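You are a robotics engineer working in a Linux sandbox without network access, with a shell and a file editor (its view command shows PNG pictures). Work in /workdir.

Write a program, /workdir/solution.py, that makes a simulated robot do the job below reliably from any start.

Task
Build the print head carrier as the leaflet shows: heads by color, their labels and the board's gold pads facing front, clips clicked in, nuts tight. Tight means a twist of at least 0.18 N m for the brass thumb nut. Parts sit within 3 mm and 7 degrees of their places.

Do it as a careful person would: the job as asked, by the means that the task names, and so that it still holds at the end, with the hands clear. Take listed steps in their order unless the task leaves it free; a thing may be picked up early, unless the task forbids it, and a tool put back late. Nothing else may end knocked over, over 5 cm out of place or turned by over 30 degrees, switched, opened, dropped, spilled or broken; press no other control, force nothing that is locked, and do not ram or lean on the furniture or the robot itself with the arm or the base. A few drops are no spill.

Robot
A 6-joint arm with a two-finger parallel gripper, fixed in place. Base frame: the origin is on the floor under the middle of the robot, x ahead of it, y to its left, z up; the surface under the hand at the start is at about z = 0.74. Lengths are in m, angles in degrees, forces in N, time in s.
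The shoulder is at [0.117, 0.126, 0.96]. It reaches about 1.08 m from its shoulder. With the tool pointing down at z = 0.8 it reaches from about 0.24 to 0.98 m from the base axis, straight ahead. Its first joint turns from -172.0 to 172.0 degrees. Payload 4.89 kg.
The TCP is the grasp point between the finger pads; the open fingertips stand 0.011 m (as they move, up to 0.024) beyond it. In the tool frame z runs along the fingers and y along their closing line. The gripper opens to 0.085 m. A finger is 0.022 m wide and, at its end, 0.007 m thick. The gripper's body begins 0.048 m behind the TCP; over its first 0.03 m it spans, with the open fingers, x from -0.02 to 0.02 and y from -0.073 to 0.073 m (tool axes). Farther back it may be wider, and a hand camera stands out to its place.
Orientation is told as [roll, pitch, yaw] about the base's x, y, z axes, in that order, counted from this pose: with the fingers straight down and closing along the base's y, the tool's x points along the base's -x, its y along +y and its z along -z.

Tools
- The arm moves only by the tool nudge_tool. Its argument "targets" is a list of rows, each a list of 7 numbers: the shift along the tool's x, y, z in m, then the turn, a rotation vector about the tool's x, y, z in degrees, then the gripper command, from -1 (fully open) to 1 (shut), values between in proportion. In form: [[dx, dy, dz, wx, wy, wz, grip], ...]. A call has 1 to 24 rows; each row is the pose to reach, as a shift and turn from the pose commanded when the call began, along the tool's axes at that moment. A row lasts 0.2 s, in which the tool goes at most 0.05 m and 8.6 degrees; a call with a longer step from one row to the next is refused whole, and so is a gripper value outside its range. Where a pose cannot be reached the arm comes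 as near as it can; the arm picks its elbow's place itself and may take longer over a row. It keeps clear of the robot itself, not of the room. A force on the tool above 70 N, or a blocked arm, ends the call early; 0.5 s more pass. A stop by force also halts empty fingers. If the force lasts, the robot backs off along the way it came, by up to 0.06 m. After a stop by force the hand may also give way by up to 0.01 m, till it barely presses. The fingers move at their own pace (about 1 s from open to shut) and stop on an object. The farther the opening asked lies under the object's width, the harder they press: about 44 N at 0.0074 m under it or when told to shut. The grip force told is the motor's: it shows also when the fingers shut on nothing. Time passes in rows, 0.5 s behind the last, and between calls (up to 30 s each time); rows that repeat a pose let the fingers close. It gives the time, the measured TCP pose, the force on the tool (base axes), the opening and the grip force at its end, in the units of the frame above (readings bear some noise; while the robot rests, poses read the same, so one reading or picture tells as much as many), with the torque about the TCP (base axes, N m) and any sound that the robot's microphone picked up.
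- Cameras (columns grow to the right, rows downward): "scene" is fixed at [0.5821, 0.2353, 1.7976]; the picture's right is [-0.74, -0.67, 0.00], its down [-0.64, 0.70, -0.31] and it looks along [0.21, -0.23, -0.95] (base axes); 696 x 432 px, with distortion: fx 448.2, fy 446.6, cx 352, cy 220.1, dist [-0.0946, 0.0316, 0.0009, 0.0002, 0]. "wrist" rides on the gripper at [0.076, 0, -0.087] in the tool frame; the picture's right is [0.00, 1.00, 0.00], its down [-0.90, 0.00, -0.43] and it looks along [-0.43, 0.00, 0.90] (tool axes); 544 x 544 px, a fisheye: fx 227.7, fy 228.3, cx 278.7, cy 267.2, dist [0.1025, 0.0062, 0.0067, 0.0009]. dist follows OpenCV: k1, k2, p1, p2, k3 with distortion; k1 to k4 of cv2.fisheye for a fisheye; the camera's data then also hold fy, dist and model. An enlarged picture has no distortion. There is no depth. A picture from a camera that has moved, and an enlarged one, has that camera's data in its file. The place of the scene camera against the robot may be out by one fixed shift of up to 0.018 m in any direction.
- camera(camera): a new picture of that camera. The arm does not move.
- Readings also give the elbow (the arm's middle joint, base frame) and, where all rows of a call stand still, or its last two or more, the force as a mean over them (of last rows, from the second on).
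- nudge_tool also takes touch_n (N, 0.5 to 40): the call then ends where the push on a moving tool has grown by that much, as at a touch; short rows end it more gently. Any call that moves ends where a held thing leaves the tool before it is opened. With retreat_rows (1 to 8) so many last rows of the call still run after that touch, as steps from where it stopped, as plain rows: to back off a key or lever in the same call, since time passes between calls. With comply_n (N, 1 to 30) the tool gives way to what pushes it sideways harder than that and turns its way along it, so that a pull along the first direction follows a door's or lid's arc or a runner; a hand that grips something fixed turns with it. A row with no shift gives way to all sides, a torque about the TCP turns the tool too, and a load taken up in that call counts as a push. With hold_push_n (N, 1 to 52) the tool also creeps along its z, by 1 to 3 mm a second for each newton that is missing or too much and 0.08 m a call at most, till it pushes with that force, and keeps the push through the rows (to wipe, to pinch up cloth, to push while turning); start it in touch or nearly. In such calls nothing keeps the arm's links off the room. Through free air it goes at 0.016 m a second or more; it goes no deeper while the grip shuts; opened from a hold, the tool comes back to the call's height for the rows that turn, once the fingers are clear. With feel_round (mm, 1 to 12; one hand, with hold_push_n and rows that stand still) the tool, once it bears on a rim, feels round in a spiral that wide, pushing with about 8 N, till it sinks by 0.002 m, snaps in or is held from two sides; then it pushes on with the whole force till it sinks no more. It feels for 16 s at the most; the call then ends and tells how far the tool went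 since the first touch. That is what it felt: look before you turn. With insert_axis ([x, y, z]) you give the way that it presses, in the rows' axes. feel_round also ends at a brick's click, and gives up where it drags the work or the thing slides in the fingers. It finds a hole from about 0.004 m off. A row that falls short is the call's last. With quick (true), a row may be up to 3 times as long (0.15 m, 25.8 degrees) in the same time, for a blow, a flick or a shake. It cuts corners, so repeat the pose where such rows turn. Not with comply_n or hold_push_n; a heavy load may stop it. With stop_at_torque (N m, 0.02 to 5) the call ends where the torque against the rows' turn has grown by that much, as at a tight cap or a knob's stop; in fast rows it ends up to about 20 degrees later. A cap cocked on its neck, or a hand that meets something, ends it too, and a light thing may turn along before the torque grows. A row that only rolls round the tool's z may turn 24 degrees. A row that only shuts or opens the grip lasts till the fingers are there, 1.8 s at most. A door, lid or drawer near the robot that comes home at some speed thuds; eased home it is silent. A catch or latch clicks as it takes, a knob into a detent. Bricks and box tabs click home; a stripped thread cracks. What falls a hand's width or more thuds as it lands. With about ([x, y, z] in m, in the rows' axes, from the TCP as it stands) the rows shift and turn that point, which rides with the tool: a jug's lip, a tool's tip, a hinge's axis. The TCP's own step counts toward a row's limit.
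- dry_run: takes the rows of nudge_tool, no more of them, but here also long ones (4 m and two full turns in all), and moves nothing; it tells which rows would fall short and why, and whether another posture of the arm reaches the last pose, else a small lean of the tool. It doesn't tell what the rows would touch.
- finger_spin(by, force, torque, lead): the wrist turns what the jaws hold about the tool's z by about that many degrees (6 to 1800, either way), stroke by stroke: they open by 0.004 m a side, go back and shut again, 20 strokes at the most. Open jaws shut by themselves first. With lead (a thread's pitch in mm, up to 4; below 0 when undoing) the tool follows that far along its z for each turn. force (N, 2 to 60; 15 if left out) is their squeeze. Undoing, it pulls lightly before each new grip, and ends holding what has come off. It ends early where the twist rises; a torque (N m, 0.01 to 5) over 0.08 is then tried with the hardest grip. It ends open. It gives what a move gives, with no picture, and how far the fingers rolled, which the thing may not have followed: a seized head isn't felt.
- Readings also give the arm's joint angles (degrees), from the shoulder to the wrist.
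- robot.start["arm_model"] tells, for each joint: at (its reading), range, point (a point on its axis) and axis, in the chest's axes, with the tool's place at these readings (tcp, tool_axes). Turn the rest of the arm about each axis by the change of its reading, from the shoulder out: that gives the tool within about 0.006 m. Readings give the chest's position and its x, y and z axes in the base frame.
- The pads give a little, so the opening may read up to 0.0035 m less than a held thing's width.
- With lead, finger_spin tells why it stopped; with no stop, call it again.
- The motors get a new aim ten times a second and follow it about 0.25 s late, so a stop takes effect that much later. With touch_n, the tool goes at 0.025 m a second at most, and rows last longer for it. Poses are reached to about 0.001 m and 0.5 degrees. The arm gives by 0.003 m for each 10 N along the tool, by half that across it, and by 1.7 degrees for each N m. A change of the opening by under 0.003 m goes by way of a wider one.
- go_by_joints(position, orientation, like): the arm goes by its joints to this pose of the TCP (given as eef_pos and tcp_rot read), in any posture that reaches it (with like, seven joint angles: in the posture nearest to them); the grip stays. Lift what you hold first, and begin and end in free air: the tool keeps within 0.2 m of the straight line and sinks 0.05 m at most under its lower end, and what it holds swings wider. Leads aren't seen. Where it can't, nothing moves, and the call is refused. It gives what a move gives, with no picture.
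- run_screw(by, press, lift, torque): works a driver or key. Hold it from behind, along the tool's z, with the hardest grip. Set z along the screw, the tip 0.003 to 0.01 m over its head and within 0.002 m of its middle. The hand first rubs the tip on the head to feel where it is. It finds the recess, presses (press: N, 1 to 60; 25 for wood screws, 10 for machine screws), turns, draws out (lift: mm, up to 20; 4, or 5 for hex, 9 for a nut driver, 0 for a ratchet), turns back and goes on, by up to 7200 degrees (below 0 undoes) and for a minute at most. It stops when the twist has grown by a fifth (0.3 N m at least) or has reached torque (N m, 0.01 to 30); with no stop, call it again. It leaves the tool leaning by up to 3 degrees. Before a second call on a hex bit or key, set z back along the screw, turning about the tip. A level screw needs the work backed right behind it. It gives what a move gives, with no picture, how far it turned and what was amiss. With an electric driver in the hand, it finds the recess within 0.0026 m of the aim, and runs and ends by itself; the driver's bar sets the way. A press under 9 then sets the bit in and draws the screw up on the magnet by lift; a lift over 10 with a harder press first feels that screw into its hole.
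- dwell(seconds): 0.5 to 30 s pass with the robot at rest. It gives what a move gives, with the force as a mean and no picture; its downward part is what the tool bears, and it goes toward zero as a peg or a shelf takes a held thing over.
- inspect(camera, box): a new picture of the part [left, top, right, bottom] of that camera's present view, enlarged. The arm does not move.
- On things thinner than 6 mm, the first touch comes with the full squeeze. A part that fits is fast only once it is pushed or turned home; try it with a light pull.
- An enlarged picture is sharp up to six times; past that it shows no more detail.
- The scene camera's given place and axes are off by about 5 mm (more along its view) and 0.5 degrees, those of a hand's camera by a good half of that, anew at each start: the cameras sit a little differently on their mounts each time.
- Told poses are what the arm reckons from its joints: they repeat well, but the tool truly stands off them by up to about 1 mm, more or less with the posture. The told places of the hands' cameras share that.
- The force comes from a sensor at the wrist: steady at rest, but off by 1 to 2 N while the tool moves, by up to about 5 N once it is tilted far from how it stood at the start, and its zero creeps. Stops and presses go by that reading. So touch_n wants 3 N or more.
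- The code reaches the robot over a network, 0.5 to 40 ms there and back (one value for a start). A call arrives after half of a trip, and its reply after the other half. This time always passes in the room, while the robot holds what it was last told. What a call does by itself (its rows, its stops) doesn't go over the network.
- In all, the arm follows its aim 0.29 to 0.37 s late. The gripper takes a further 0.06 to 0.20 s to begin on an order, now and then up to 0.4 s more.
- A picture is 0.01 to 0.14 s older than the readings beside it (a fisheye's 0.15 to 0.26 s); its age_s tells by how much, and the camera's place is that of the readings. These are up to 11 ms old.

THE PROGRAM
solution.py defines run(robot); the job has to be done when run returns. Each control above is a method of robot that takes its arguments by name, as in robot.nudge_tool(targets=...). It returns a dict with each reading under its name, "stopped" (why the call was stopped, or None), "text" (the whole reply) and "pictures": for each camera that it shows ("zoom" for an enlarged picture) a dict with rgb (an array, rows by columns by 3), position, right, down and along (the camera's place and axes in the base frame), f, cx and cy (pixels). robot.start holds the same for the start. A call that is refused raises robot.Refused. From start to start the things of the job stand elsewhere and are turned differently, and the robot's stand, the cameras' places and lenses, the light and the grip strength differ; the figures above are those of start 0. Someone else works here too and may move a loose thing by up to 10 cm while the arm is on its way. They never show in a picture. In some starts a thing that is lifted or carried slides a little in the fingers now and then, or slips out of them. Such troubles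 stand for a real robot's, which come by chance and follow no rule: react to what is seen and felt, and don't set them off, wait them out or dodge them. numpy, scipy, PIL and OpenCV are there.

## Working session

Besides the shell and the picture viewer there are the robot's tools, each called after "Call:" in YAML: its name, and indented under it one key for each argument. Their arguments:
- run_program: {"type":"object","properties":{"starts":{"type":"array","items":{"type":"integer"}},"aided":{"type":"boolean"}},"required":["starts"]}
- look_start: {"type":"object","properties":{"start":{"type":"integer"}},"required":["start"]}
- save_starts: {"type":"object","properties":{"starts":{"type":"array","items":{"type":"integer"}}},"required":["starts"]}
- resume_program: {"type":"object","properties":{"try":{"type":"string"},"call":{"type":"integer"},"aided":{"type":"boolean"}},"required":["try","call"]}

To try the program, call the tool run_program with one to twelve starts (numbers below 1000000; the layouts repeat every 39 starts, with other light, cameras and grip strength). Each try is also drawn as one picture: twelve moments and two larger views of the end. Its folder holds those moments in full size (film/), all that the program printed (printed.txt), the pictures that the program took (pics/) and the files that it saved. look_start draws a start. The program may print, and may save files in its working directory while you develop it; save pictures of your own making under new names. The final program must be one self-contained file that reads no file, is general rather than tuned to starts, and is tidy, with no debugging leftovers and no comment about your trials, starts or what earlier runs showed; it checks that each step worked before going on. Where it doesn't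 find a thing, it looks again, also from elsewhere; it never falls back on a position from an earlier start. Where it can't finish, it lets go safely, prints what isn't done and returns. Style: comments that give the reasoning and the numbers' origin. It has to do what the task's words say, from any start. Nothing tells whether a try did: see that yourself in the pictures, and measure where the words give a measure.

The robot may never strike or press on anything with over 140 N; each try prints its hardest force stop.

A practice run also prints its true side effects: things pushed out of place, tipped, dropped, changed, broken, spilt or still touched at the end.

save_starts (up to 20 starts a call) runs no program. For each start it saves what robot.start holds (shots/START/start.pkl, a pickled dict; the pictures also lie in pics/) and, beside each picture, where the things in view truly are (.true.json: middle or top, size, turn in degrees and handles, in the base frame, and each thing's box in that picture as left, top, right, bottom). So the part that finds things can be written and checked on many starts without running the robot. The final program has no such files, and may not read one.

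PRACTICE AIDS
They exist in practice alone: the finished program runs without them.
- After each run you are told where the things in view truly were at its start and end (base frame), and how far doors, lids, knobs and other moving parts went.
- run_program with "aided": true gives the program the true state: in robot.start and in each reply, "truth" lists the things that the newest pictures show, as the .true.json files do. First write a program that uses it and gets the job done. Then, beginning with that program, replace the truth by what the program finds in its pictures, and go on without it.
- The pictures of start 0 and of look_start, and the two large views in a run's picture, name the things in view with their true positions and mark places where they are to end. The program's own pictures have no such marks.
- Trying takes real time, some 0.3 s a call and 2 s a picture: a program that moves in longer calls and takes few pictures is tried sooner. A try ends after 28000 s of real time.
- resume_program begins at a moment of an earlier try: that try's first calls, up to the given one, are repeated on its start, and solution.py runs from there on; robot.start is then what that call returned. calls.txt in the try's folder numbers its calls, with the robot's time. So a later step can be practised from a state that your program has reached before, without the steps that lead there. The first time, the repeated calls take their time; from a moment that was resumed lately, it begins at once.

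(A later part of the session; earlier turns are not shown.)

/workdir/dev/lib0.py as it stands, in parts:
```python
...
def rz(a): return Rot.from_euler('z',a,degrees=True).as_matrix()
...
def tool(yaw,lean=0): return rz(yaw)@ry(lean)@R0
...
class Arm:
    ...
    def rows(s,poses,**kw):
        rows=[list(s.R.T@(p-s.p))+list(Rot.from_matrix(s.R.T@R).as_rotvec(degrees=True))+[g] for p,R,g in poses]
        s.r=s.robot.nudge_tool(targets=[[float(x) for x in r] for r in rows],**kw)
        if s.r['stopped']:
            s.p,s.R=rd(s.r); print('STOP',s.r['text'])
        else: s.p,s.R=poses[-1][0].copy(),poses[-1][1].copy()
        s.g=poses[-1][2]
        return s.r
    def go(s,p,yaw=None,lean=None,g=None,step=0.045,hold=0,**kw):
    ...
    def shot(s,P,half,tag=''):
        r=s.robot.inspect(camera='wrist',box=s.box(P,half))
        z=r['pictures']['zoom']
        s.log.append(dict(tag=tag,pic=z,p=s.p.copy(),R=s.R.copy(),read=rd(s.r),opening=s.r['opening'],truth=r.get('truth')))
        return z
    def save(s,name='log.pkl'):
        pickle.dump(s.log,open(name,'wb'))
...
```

View /workdir/dev/m0.png

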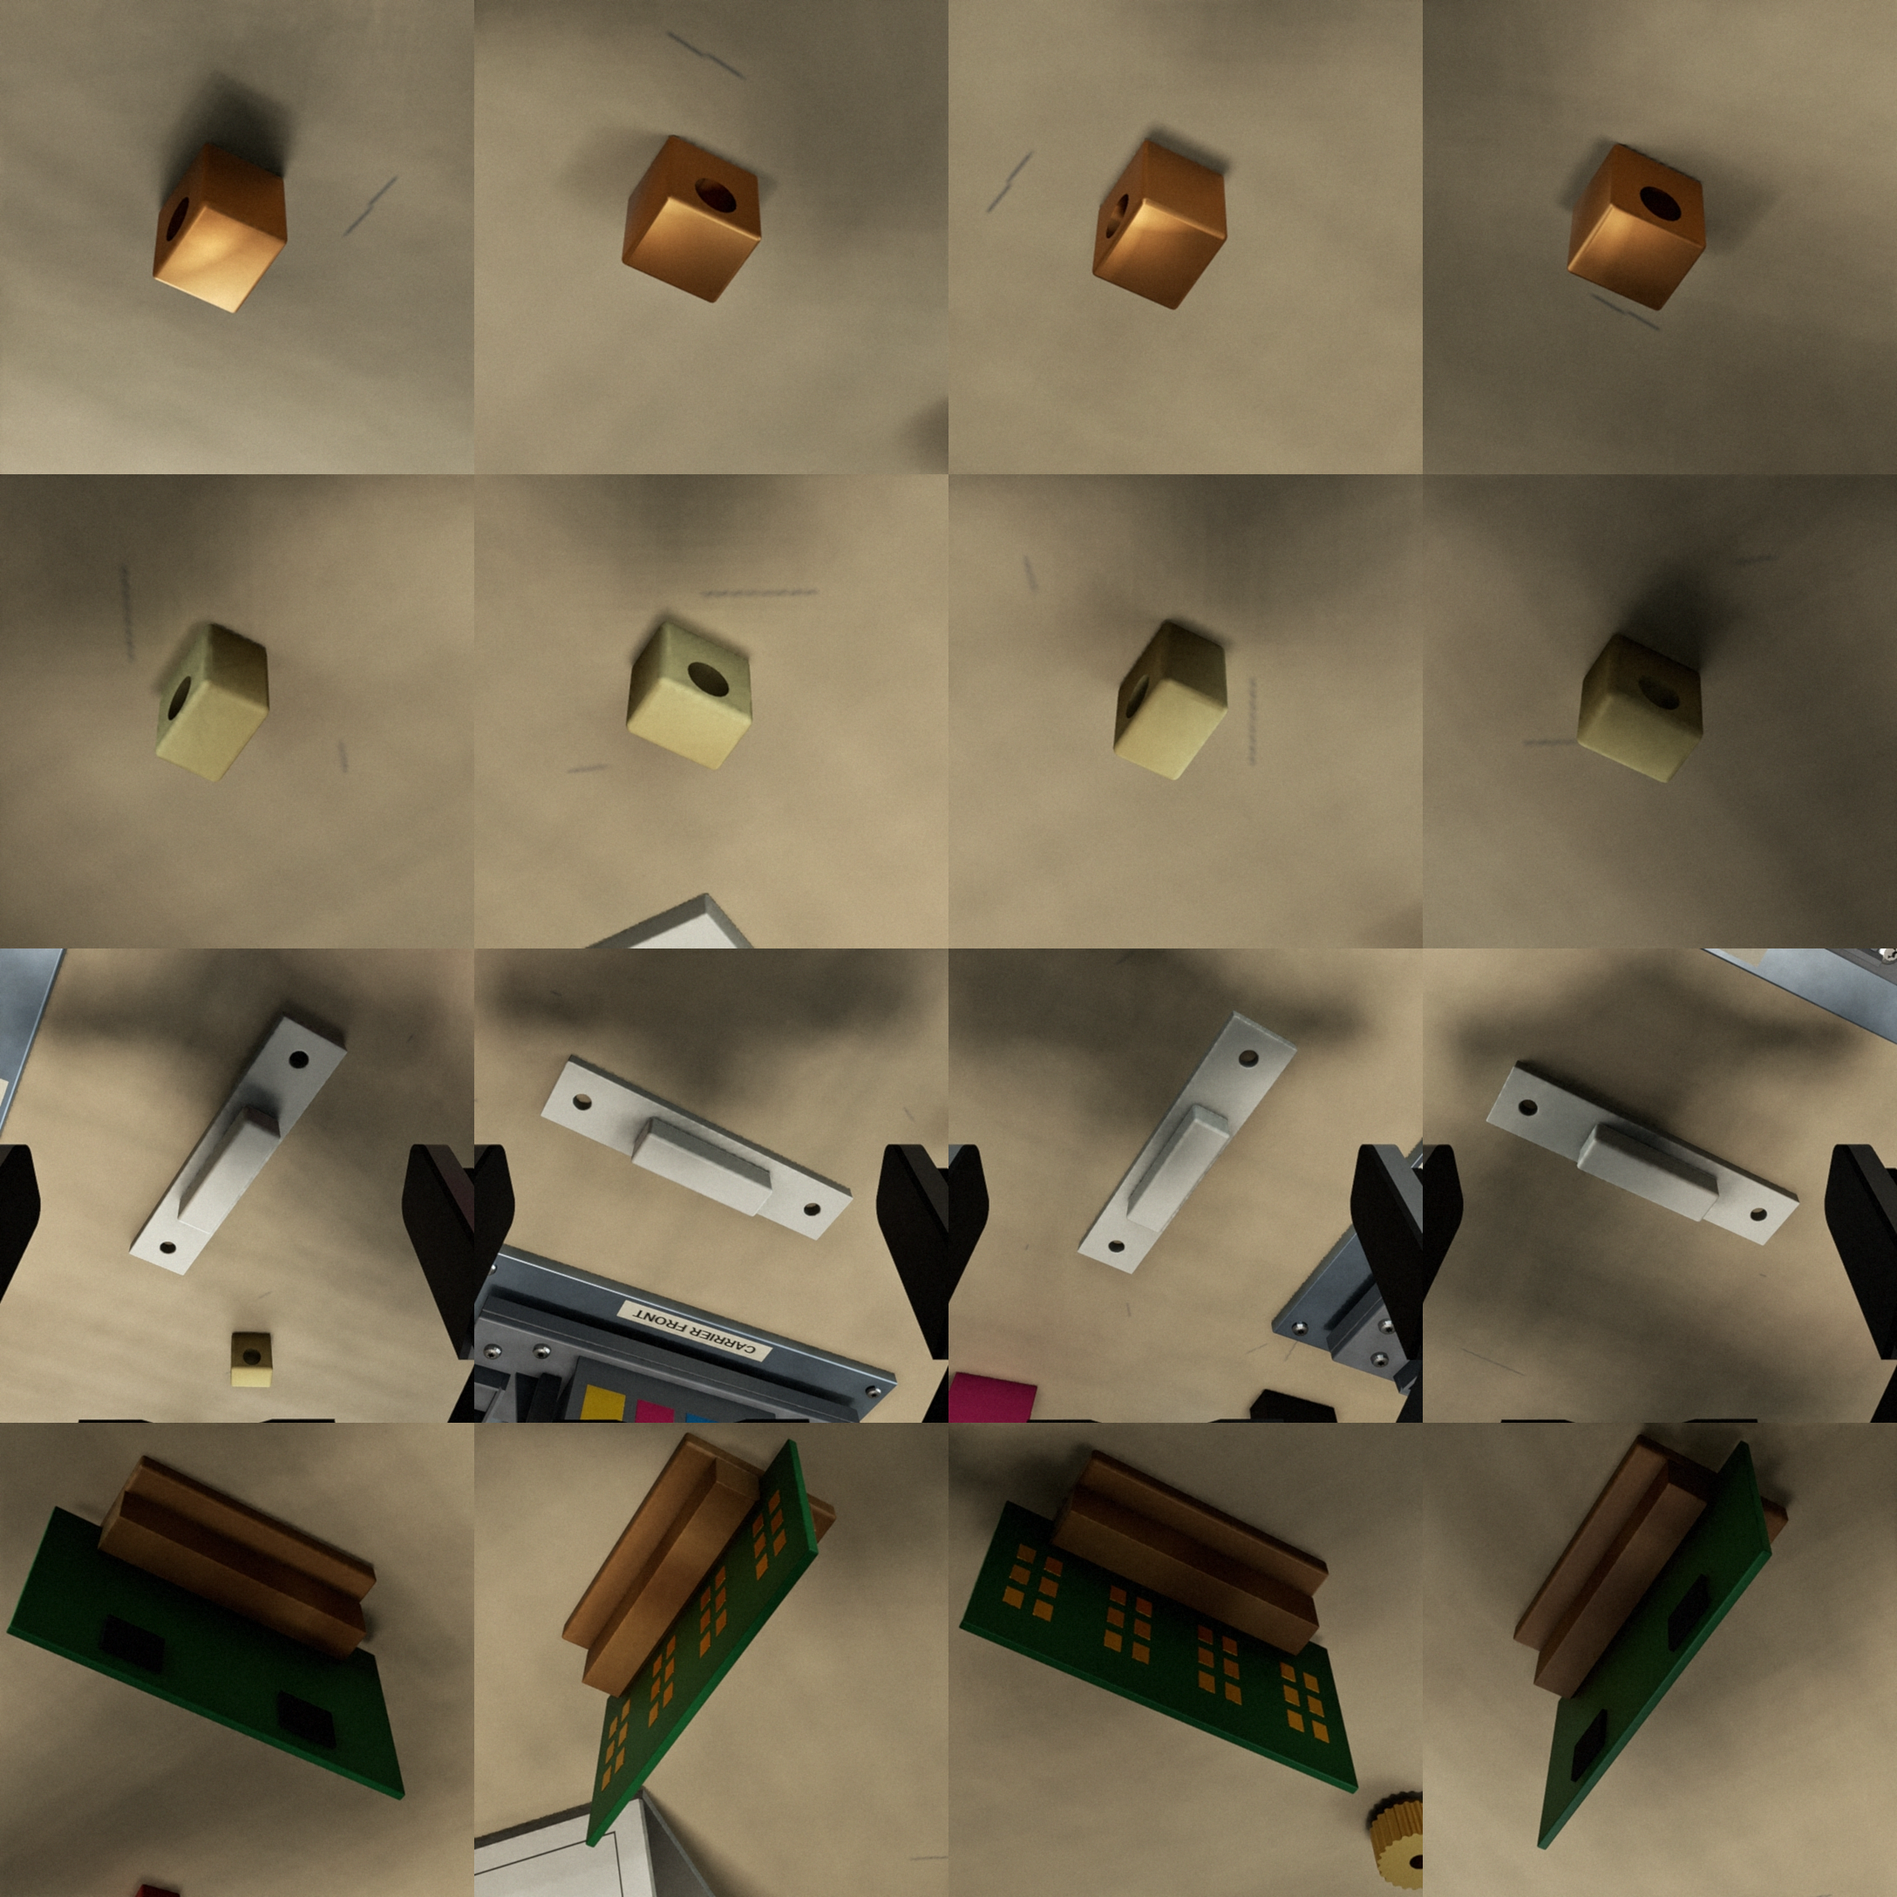

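View /workdir/dev/m1.png

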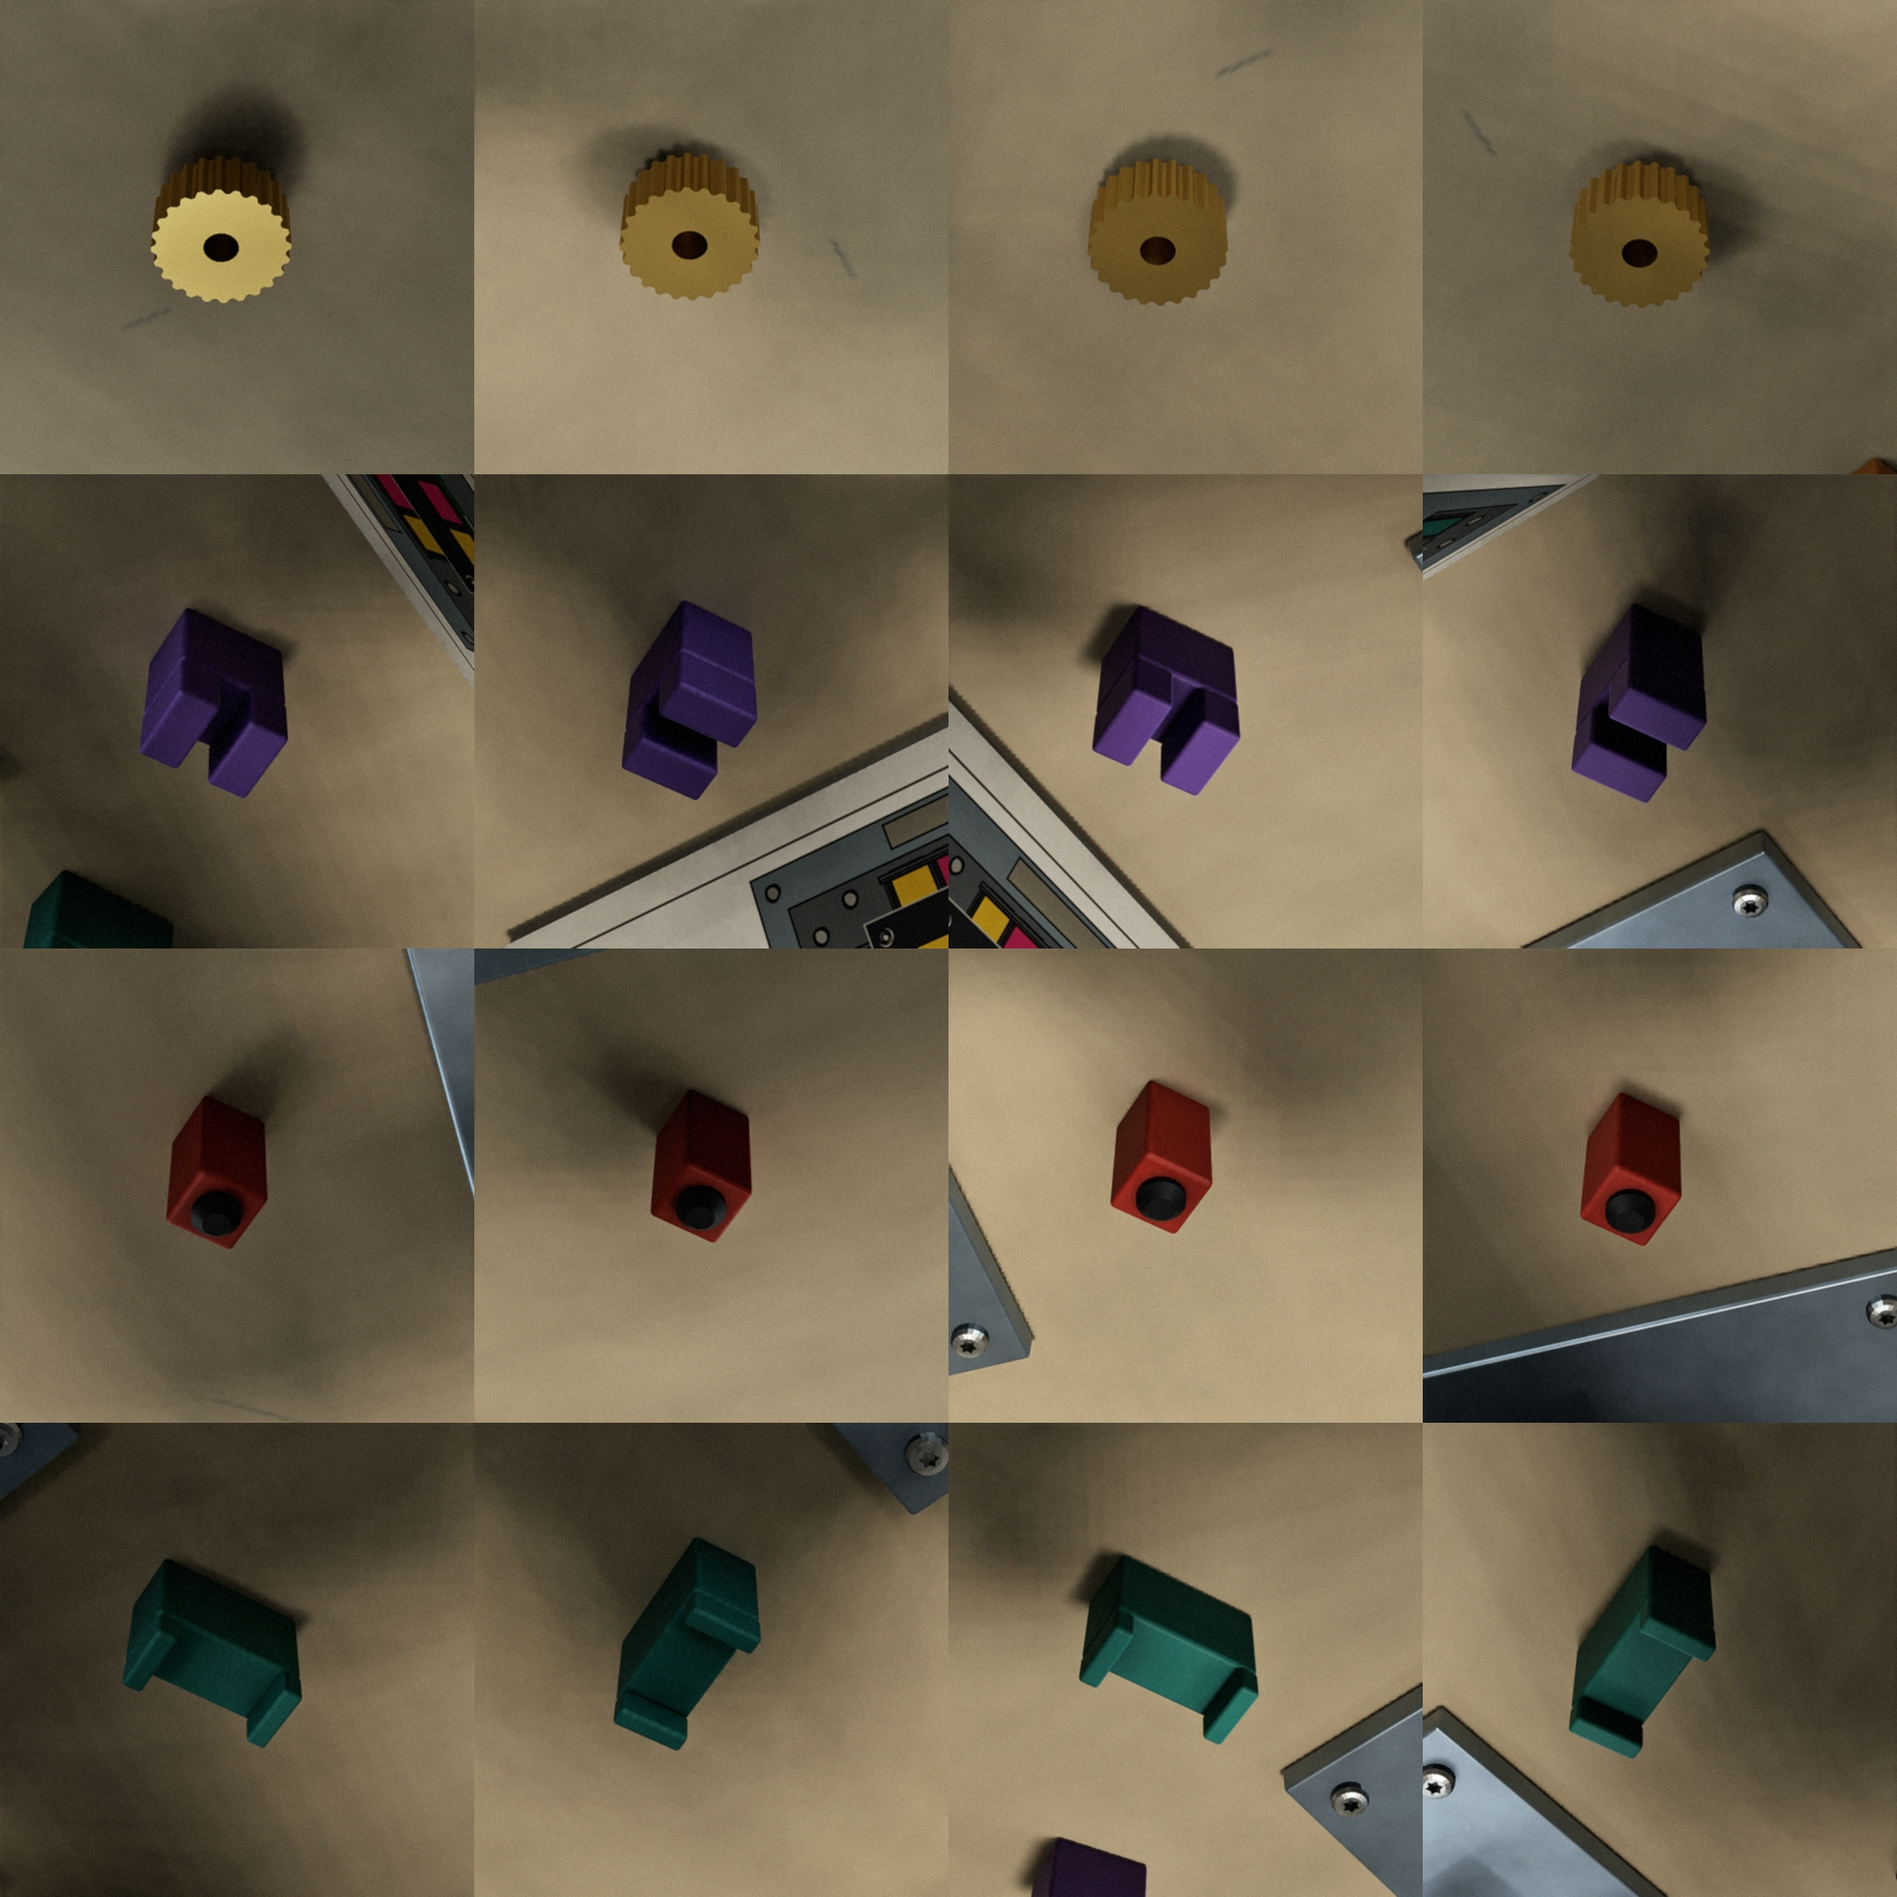

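View /workdir/dev/m2.png

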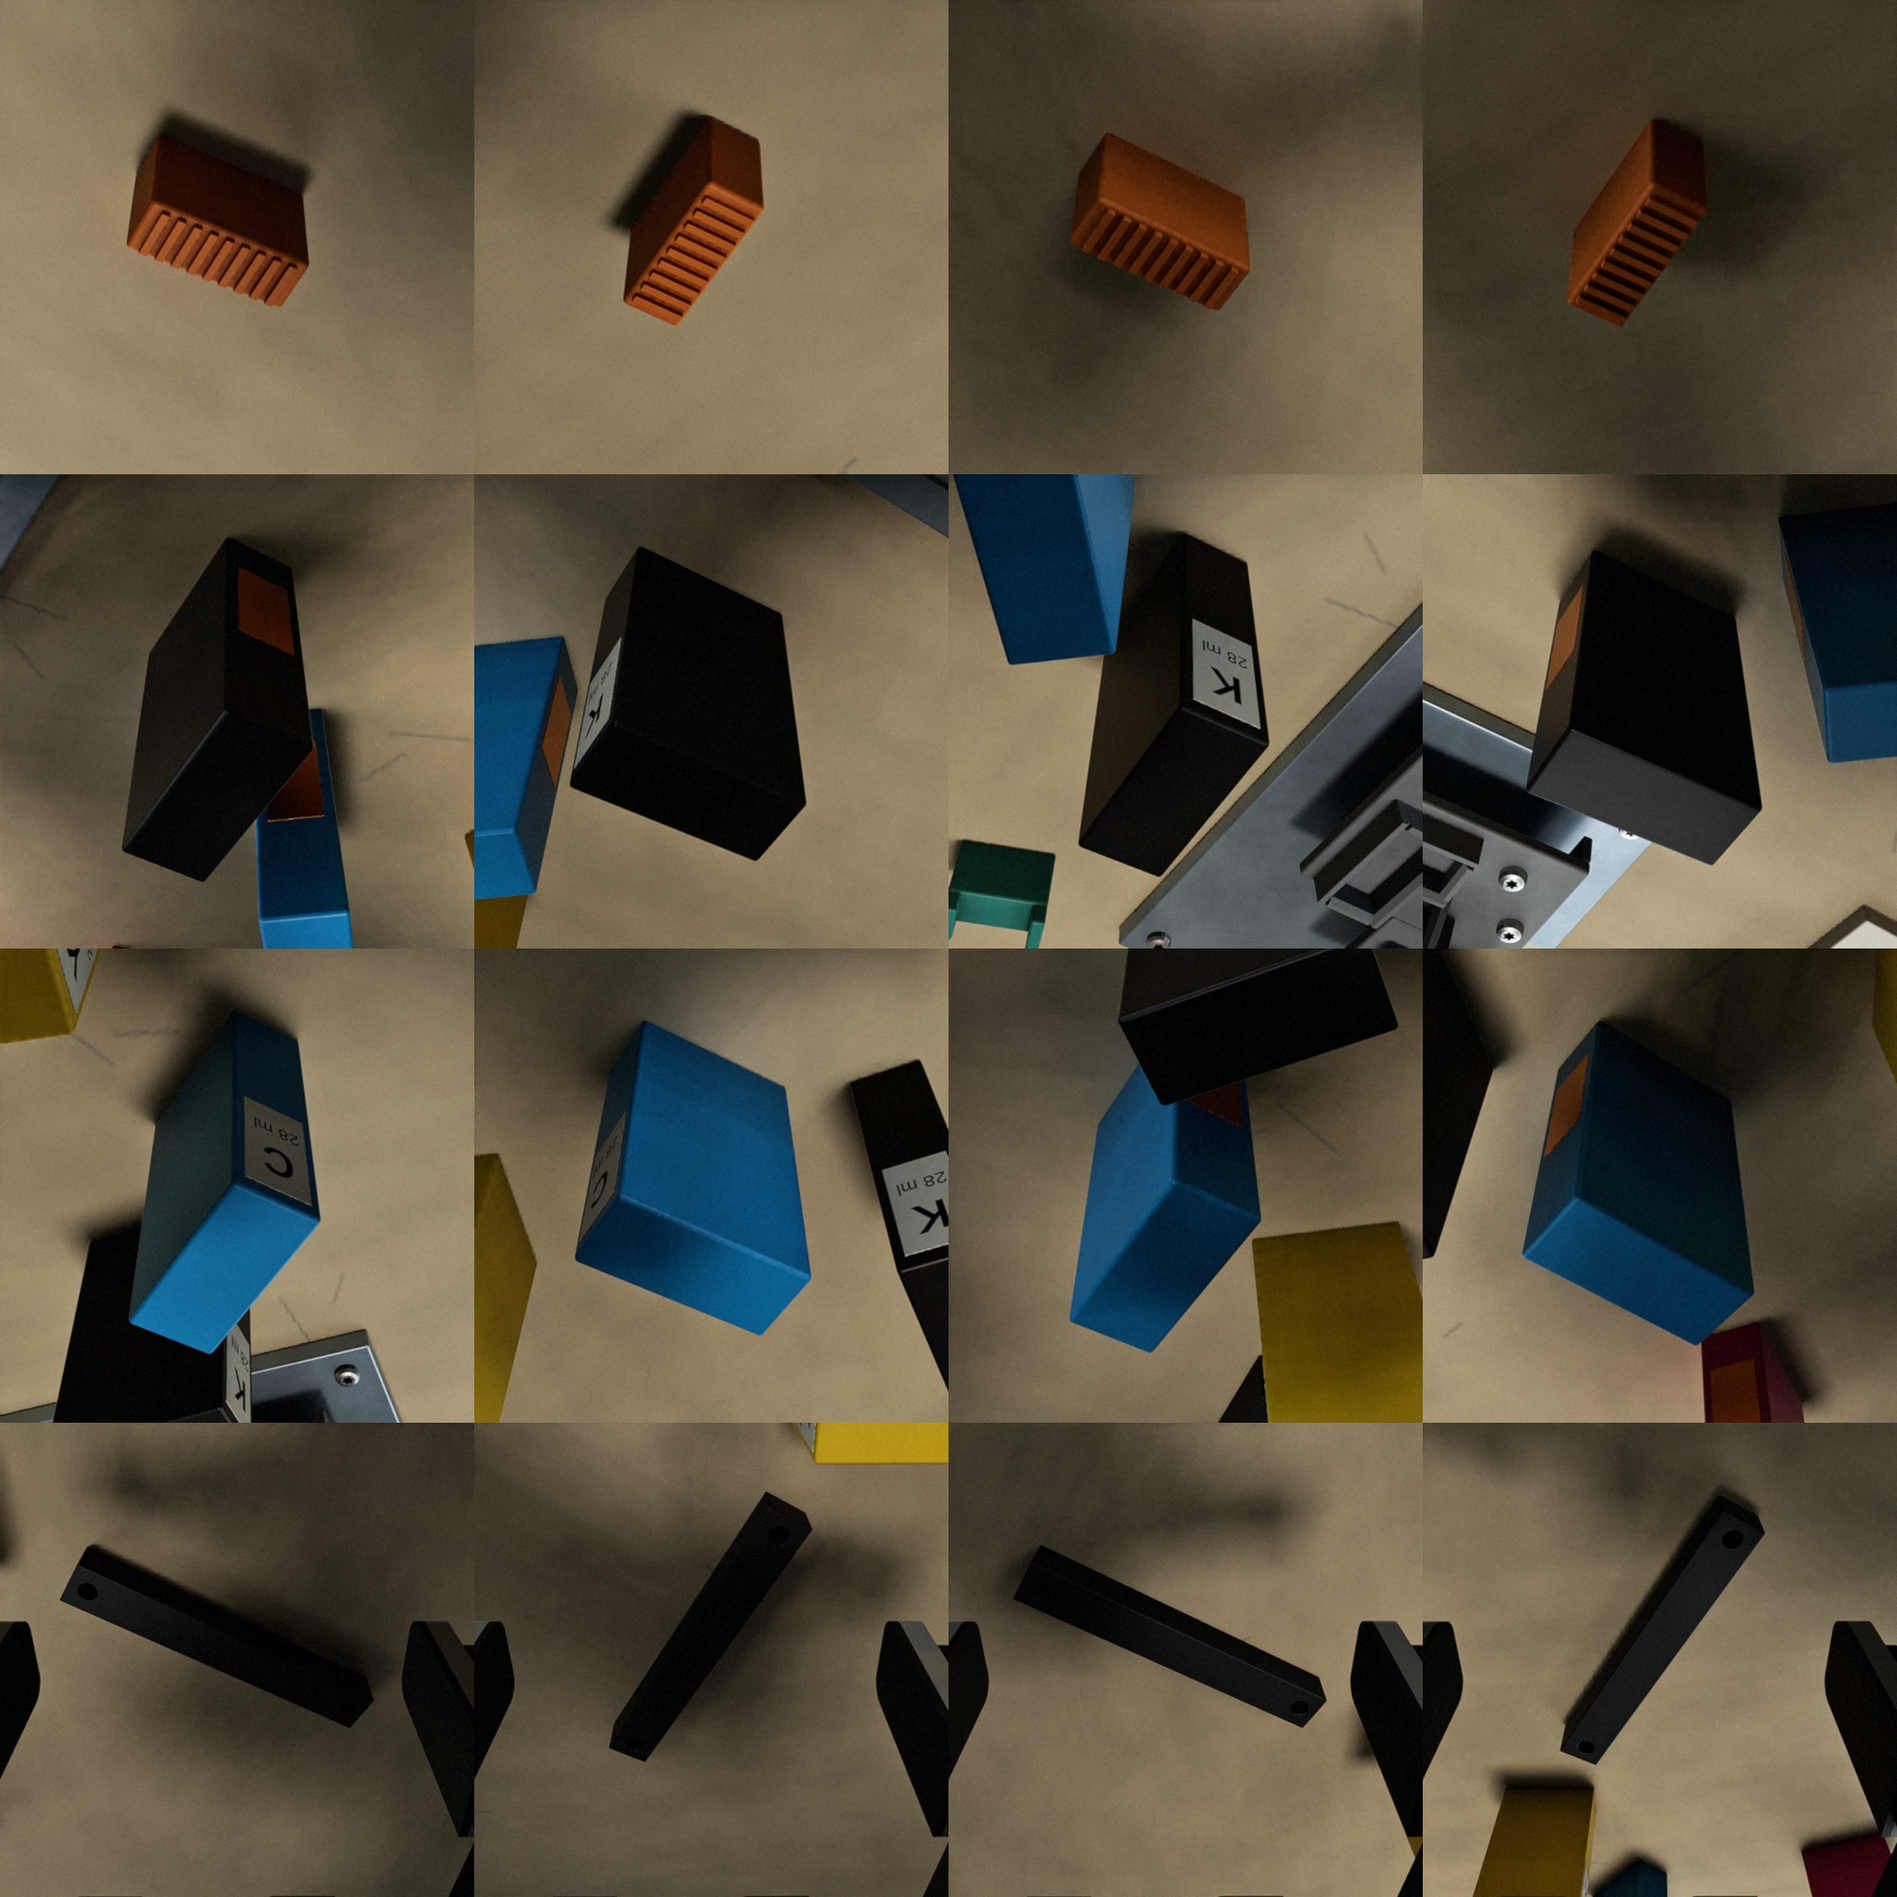

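```bash
cd /workdir
cat > dev/ba0.py <<'EOF'
import pickle,numpy as np,cv2
from scipy.optimize import least_squares
from scipy.spatial.transform import Rotation as Rot
np.set_printoptions(precision=2,suppress=True,linewidth=200)
L=pickle.load(open('runs/004_start1/log.pkl','rb'))
O=[dict(FR=(71,78),FL=(521,80),BR=(119,359),BL=(461,360),A=(145,121),B=(103,145),C=(450,122),pr=(126,192),pl=(486,193),sr=(181,309),sl=(411,310)),
dict(FR=(616,60),FL=(1062,62),A=(690,109),B=(650,129),C=(991,110),sr=(724,293),sl=(955,294)),
dict(BR=(1261,92),FR=(1574,93),BL=(1290,447),B=(1537,180),pr=(1545,232),pl=(1496,492),sr=(1367,220),sl=(1366,428)),
dict(BR=(172,614),FR=(483,615),BL=(202,913),B=(432,662),A=(446,702),sr=(277,765),sl=(276,930),pl=(404,1022)),
dict(BL=(603,796),BR=(959,670),sl=(702,890),sr=(906,826),pl=(729,1034),pr=(964,971)),
dict(FR=(1208,692),FL=(1556,694),BR=(1240,944),BL=(1512,945),B=(1233,742),C=(1499,722),pr=(1257,729),pl=(1521,730),sr=(1291,874),sl=(1470,875)),
dict(FL=(53,1127),BL=(382,1128),BR=(346,1510),C=(93,1218),pl=(82,1251),pr=(134,1541),sl=(271,1256),sr=(270,1484)),
dict(FL=(599,1115),BL=(924,1116),BR=(889,1436),C=(637,1208),sl=(815,1266),sr=(814,1449),pr=(680,1538)),
dict(BL=(1183,1200),BR=(1545,1332),sl=(1234,1357),sr=(1443,1422),pr=(1411,1568))]
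names=sorted({k for o in O for k in o})
def cam(z,h):
    R=np.array([z['right'],z['down'],z['along']]).T
    return z['position']+R@h[:3], R@Rot.from_rotvec(h[3:]).as_matrix()
def res(x):
    h=x[:6]; P=x[6:].reshape(-1,3); r=[]
    for l,o in zip(L,O):
        z=l['pic']; c,R=cam(z,h)
        for k,uv in o.items():
            v=R.T@(P[names.index(k)]-c)
            r+=list(z['f']*v[:2]/v[2]+[z['cx'],z['cy']]-np.array(uv)%544)
    return np.r_[r,h[:3]/0.003,h[3:]/0.005]
x=np.r_[np.zeros(6),np.tile([0.835,0.105,0.76],len(names))]
s=least_squares(res,x,loss='soft_l1')
print(np.abs(s.fun).mean(),np.abs(s.fun).max(),s.x[:3]*1000,np.degrees(s.x[3:6]))
P=dict(zip(names,s.x[6:].reshape(-1,3)))
c=(P['FL']+P['FR']+P['BL']+P['BR'])/4; d=P['FR']+P['BR']-P['FL']-P['BL']; a=np.arctan2(d[1],d[0])
Rc=Rot.from_euler('z',a).as_matrix(); c[2]=0.74
print(c*1000,np.degrees(a))
for k in names: print(k,Rc.T@(P[k]-c)*1000)
pickle.dump((s.x[:6],c,a),open('dev/ba0.pkl','wb'))
EOF
python3 dev/ba0.py
cat > dev/e3.py <<'EOF'
def run(robot):
    A=Arm(robot)
    c=np.array([CX,CY,0.74]); a=CA
    def W(x,y,z): return c+rz(a)@np.array([x,y,z])/1000
    A.go([0.72,0.1,0.92],0,g=-1)
    def view(P,yaw,half,down=True,d=0.18):
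        # camera straight over P (down) or looking along its own axis
        lean=-25.5 if down else 0
        R=tool(yaw,lean); ax=R@np.array([-0.4303,0,0.9027])
        p=P-ax*d-R@np.array([0.0765,0,-0.0862])
        A.go(p,yaw,lean,hold=2); A.shot(P,half,'c')
    for yaw in (0,-90,90,160):
        for P in (W(-70,-25,25),W(0,-20,25),W(70,-20,25),W(-35,30,25),W(35,30,25),W(0,55,25)):
            view(P,yaw,60,False,0.19)
    A.save()
EOF
```

```text
0.9766592454898072 47.00511020461178 [-0.41 -0.84 -0.13] [-0.06 -0.    0.08]
[809.04 115.29 740.  ] -90.23084189399108
A [ 67.66 -56.03  29.01]
B [ 87.57 -46.24  29.03]
BL [-104.78   73.96   10.81]
BR [104.65  73.94  11.4 ]
C [-67.64 -56.08  29.65]
FL [-104.76  -73.96   10.93]
FR [104.89 -73.94  10.9 ]
pl [-58.   -34.2   99.61]
pr [ 57.38 -34.08  99.46]
sl [-53.92  23.93  58.79]
sr [53.65 24.03 59.41]
```

```bash
cd /workdir; cat > dev/e3.py <<'EOF'
def run(robot):
    A=Arm(robot)
    c=np.array([0.80904,0.11529,0.74]); a=-90.23
    def W(x,y,z): return c+rz(a)@np.array([x,y,z])/1000
    A.go([0.72,0.1,0.92],0,g=-1)
    def view(P,yaw,lean,half,d,tag):
        R=tool(yaw,lean); ax=R@np.array([-0.4303,0,0.9027])
        p=P-ax*d-R@np.array([0.0765,0,-0.0862])
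        print(tag,p)
        A.go(p,yaw,lean,hold=2); A.shot(P,half,tag)
    # top views
    for P in (W(-72,-25,25),W(0,-20,25),W(72,-20,25),W(35,35,25),W(-35,35,25)):
        view(P,0,25.5,62,0.19,'top')
    for yaw in (0,-90):
        for P in (W(-65,-25,35),W(0,30,30),W(65,-25,35)):
            view(P,yaw,-15,62,0.235,'side')
    A.go([0.8,0.1,0.92],0,0)
    for yaw in (90,150):
        for P in (W(65,-25,35),W(0,30,30),W(-65,-25,35)):
            view(P,yaw,-10,62,0.235,'side')
    A.go([0.7,0.1,0.95],0,0)
    # gripper from the scene camera, held level
    A.go([0.75,0.1,1.25],0,-75)
    sc=robot.start['pictures']['scene']
    v=np.array([sc['right'],sc['down'],sc['along']])@(A.p-A.R[:,2]*0.06-sc['position'])
    u=sc['f']*v[:2]/v[2]+[sc['cx'],sc['cy']]
    for g in (-1,-0.5,0,0.5,0.8,1):
        A.go(A.p,g=g,hold=3); print(g,A.r['opening'],A.r['grasp_force'])
        z=robot.inspect(camera='scene',box=[int(u[0]-130),int(u[1]-80),int(u[0]+130),int(u[1]+80)])['pictures']['zoom']
        A.log.append(dict(tag='grip',pic=z,p=A.p.copy(),R=A.R.copy(),opening=A.r['opening']))
        z=robot.camera(camera='wrist')['pictures']['wrist']
        A.log.append(dict(tag='gripw',pic=z,p=A.p.copy(),R=A.R.copy(),opening=A.r['opening']))
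    A.go(A.p,g=-1,hold=3)
    # side view of the hand
    for k in range(4): A.rows([(A.p,A.R@rz(22.5),-1)])
    z=robot.inspect(camera='scene',box=[int(u[0]-160),int(u[1]-100),int(u[0]+160),int(u[1]+160)])['pictures']['zoom']
    A.log.append(dict(tag='gripside',pic=z,p=A.p.copy(),R=A.R.copy(),opening=A.r['opening']))
    A.save()
EOF
python3 -c "
exec(open('dev/lib0.py').read())
for l in (25.5,-15,-75): print(l,tool(0,l)@[-0.4303,0,0.9027],tool(0,l)[:,2])"
cat dev/lib0.py dev/e3.py > solution.py
```

```text
25.5 [-0.0002  0.     -1.    ] [-0.4305  0.     -0.9026]
-15 [ 0.6493  0.     -0.7606] [ 0.2588  0.     -0.9659]
-75 [0.9833 0.     0.182 ] [ 0.9659  0.     -0.2588]
```

Call:
run_program:
  starts: [1]
  aided: true

```text
start 1: the program ran to its end; ended at 62 s after 63 calls; force stops 0; side effects: none; picture: runs/006_start1/film.png
truly, at the start (base frame, m): rod bearing middle [0.661, 0.113, 0.75], turned -130.0 degrees; rod bearing middle [0.617, 0.119, 0.75], turned -171.0 degrees; oil felt middle [0.782, 0.528, 0.75], turned -118.0 degrees; bearing cover middle [0.635, 0.314, 0.749], turned -161.0 degrees; contact board middle [0.833, 0.337, 0.769], turned -66.0 degrees; brass thumb nut middle [0.732, 0.408, 0.748], turned -81.0 degrees; brass thumb nut middle [0.891, 0.512, 0.748], turned -118.0 degrees; encoder fork middle [0.968, -0.228, 0.753], turned -107.0 degrees; line sensor middle [0.703, 0.09, 0.754], turned 135.0 degrees; cable clamp middle [0.57, 0.103, 0.752], turned -173.0 degrees; belt anchor middle [0.716, -0.302, 0.751], turned 60.0 degrees; black print head middle [0.849, -0.107, 0.772], turned -66.0 degrees; cyan print head middle [0.701, -0.076, 0.772], turned 99.0 degrees; magenta print head middle [0.799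, -0.167, 0.772], turned -132.0 degrees; yellow print head middle [0.676, -0.192, 0.772], turned -131.0 degrees; latch bar middle [0.882, -0.049, 0.747], turned -174.0 degrees
truly, at the end (base frame, m): rod bearing middle [0.661, 0.113, 0.75], turned -130.0 degrees; rod bearing middle [0.617, 0.119, 0.75], turned -171.0 degrees; oil felt middle [0.782, 0.528, 0.75], turned -118.0 degrees; bearing cover middle [0.635, 0.314, 0.749], turned -161.0 degrees; contact board middle [0.833, 0.337, 0.769], turned -66.0 degrees; brass thumb nut middle [0.732, 0.408, 0.748], turned -81.0 degrees; brass thumb nut middle [0.891, 0.512, 0.748], turned -118.0 degrees; encoder fork middle [0.968, -0.228, 0.753], turned -107.0 degrees; line sensor middle [0.703, 0.09, 0.754], turned 135.0 degrees; cable clamp middle [0.57, 0.103, 0.752], turned -173.0 degrees; belt anchor middle [0.716, -0.302, 0.751], turned 60.0 degrees; black print head middle [0.849, -0.107, 0.772], turned -66.0 degrees; cyan print head middle [0.701, -0.076, 0.772], turned 99.0 degrees; magenta print head middle [0.799, -0.167, 0.772], turned -132.0 degrees; yellow print head middle [0.676, -0.192, 0.772], turned -131.0 degrees; latch bar middle [0.882, -0.049, 0.747], turned -174.0 degrees
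top [0.8163 0.1874 0.8443]
top [0.821  0.1154 0.8443]
top [0.8207 0.0434 0.8443]
top [0.8759 0.0801 0.8443]
top [0.8762 0.1501 0.8443]
side [0.7279 0.1804 0.8903]
side [0.7827 0.1152 0.8853]
side [0.7274 0.0504 0.8903]
side [0.7843 0.2368 0.8903]
side [0.839  0.1715 0.8853]
side [0.7838 0.1068 0.8903]
side [0.7838 0.0043 0.8947]
side [0.839  0.0691 0.8897]
side [0.7843 0.1343 0.8947]
side [0.8237 0.0273 0.8947]
side [0.879  0.0921 0.8897]
side [0.8242 0.1573 0.8947]
-1 0.0853 0.0
-0.5 0.0645 0.0
0 0.0424 0.1
0.5 0.0213 0.0
0.8 0.0088 0.1
1 0.0 29.9
```

```bash
cd /workdir; cat > dev/ortho.py <<'EOF'
import pickle,numpy as np,cv2
from scipy.spatial.transform import Rotation as Rot
h,c,a=pickle.load(open('dev/ba0.pkl','rb'))
Rc=Rot.from_euler('z',a).as_matrix()
L=pickle.load(open('runs/006_start1/log.pkl','rb'))
def cam(z,h):
    R=np.array([z['right'],z['down'],z['along']]).T
    return z['position']+R@h[:3], R@Rot.from_rotvec(h[3:]).as_matrix()
def proj(z,P):
    cc,R=cam(z,h); v=(P/1000@Rc.T+c-cc)@R
    return z['f']*v[...,:2]/v[...,2:]+[z['cx'],z['cy']]
def ortho(z,o,e1,e2,r1,r2,s=8,gamma=0.6):
    u=np.arange(r1[0],r1[1],1/s); v=np.arange(r2[1],r2[0],-1/s)
    P=np.array(o,float)+u[None,:,None]*np.array(e1)+v[:,None,None]*np.array(e2)
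    m=proj(z,P).astype(np.float32)
    im=cv2.remap(z['rgb'],m[...,0],m[...,1],cv2.INTER_CUBIC)
    im=(255*(im/255.)**gamma).astype(np.uint8)
    for k in range(int(np.ceil(r1[0]/5))*5,r1[1],5):
        x=int((k-r1[0])*s); cv2.line(im,(x,0),(x,8),(255,0,0),1)
        if k%10==0: cv2.putText(im,str(k),(x-10,22),0,0.4,(255,0,0),1)
        for j in range(int(np.ceil(r2[0]/5))*5,r2[1],5): cv2.circle(im,(x,int((r2[1]-j)*s)),1,(255,0,0),-1)
    for j in range(int(np.ceil(r2[0]/10))*10,r2[1],10):
        cv2.putText(im,str(j),(2,int((r2[1]-j)*s)+4),0,0.4,(255,0,0),1)
    return im
EOF
f=(runs/006_start1/pics/*zoom.png); python3 - <<'EOF'
import pickle,cv2,numpy as np
L=pickle.load(open('runs/006_start1/log.pkl','rb'))
g=lambda i:(255*(L[i]['pic']['rgb']/255.)**0.65).astype(np.uint8)[...,::-1]
cv2.imwrite('dev/m0.png',np.vstack([np.hstack([g(i) for i in r]) for r in ([0,1,2],[3,4,6],[5,7,9])]))
cv2.imwrite('dev/m1.png',np.vstack([np.hstack([g(i) for i in r]) for r in ([8,10,11],[14,15,16])]))
EOF
```

```text
(no output)
```

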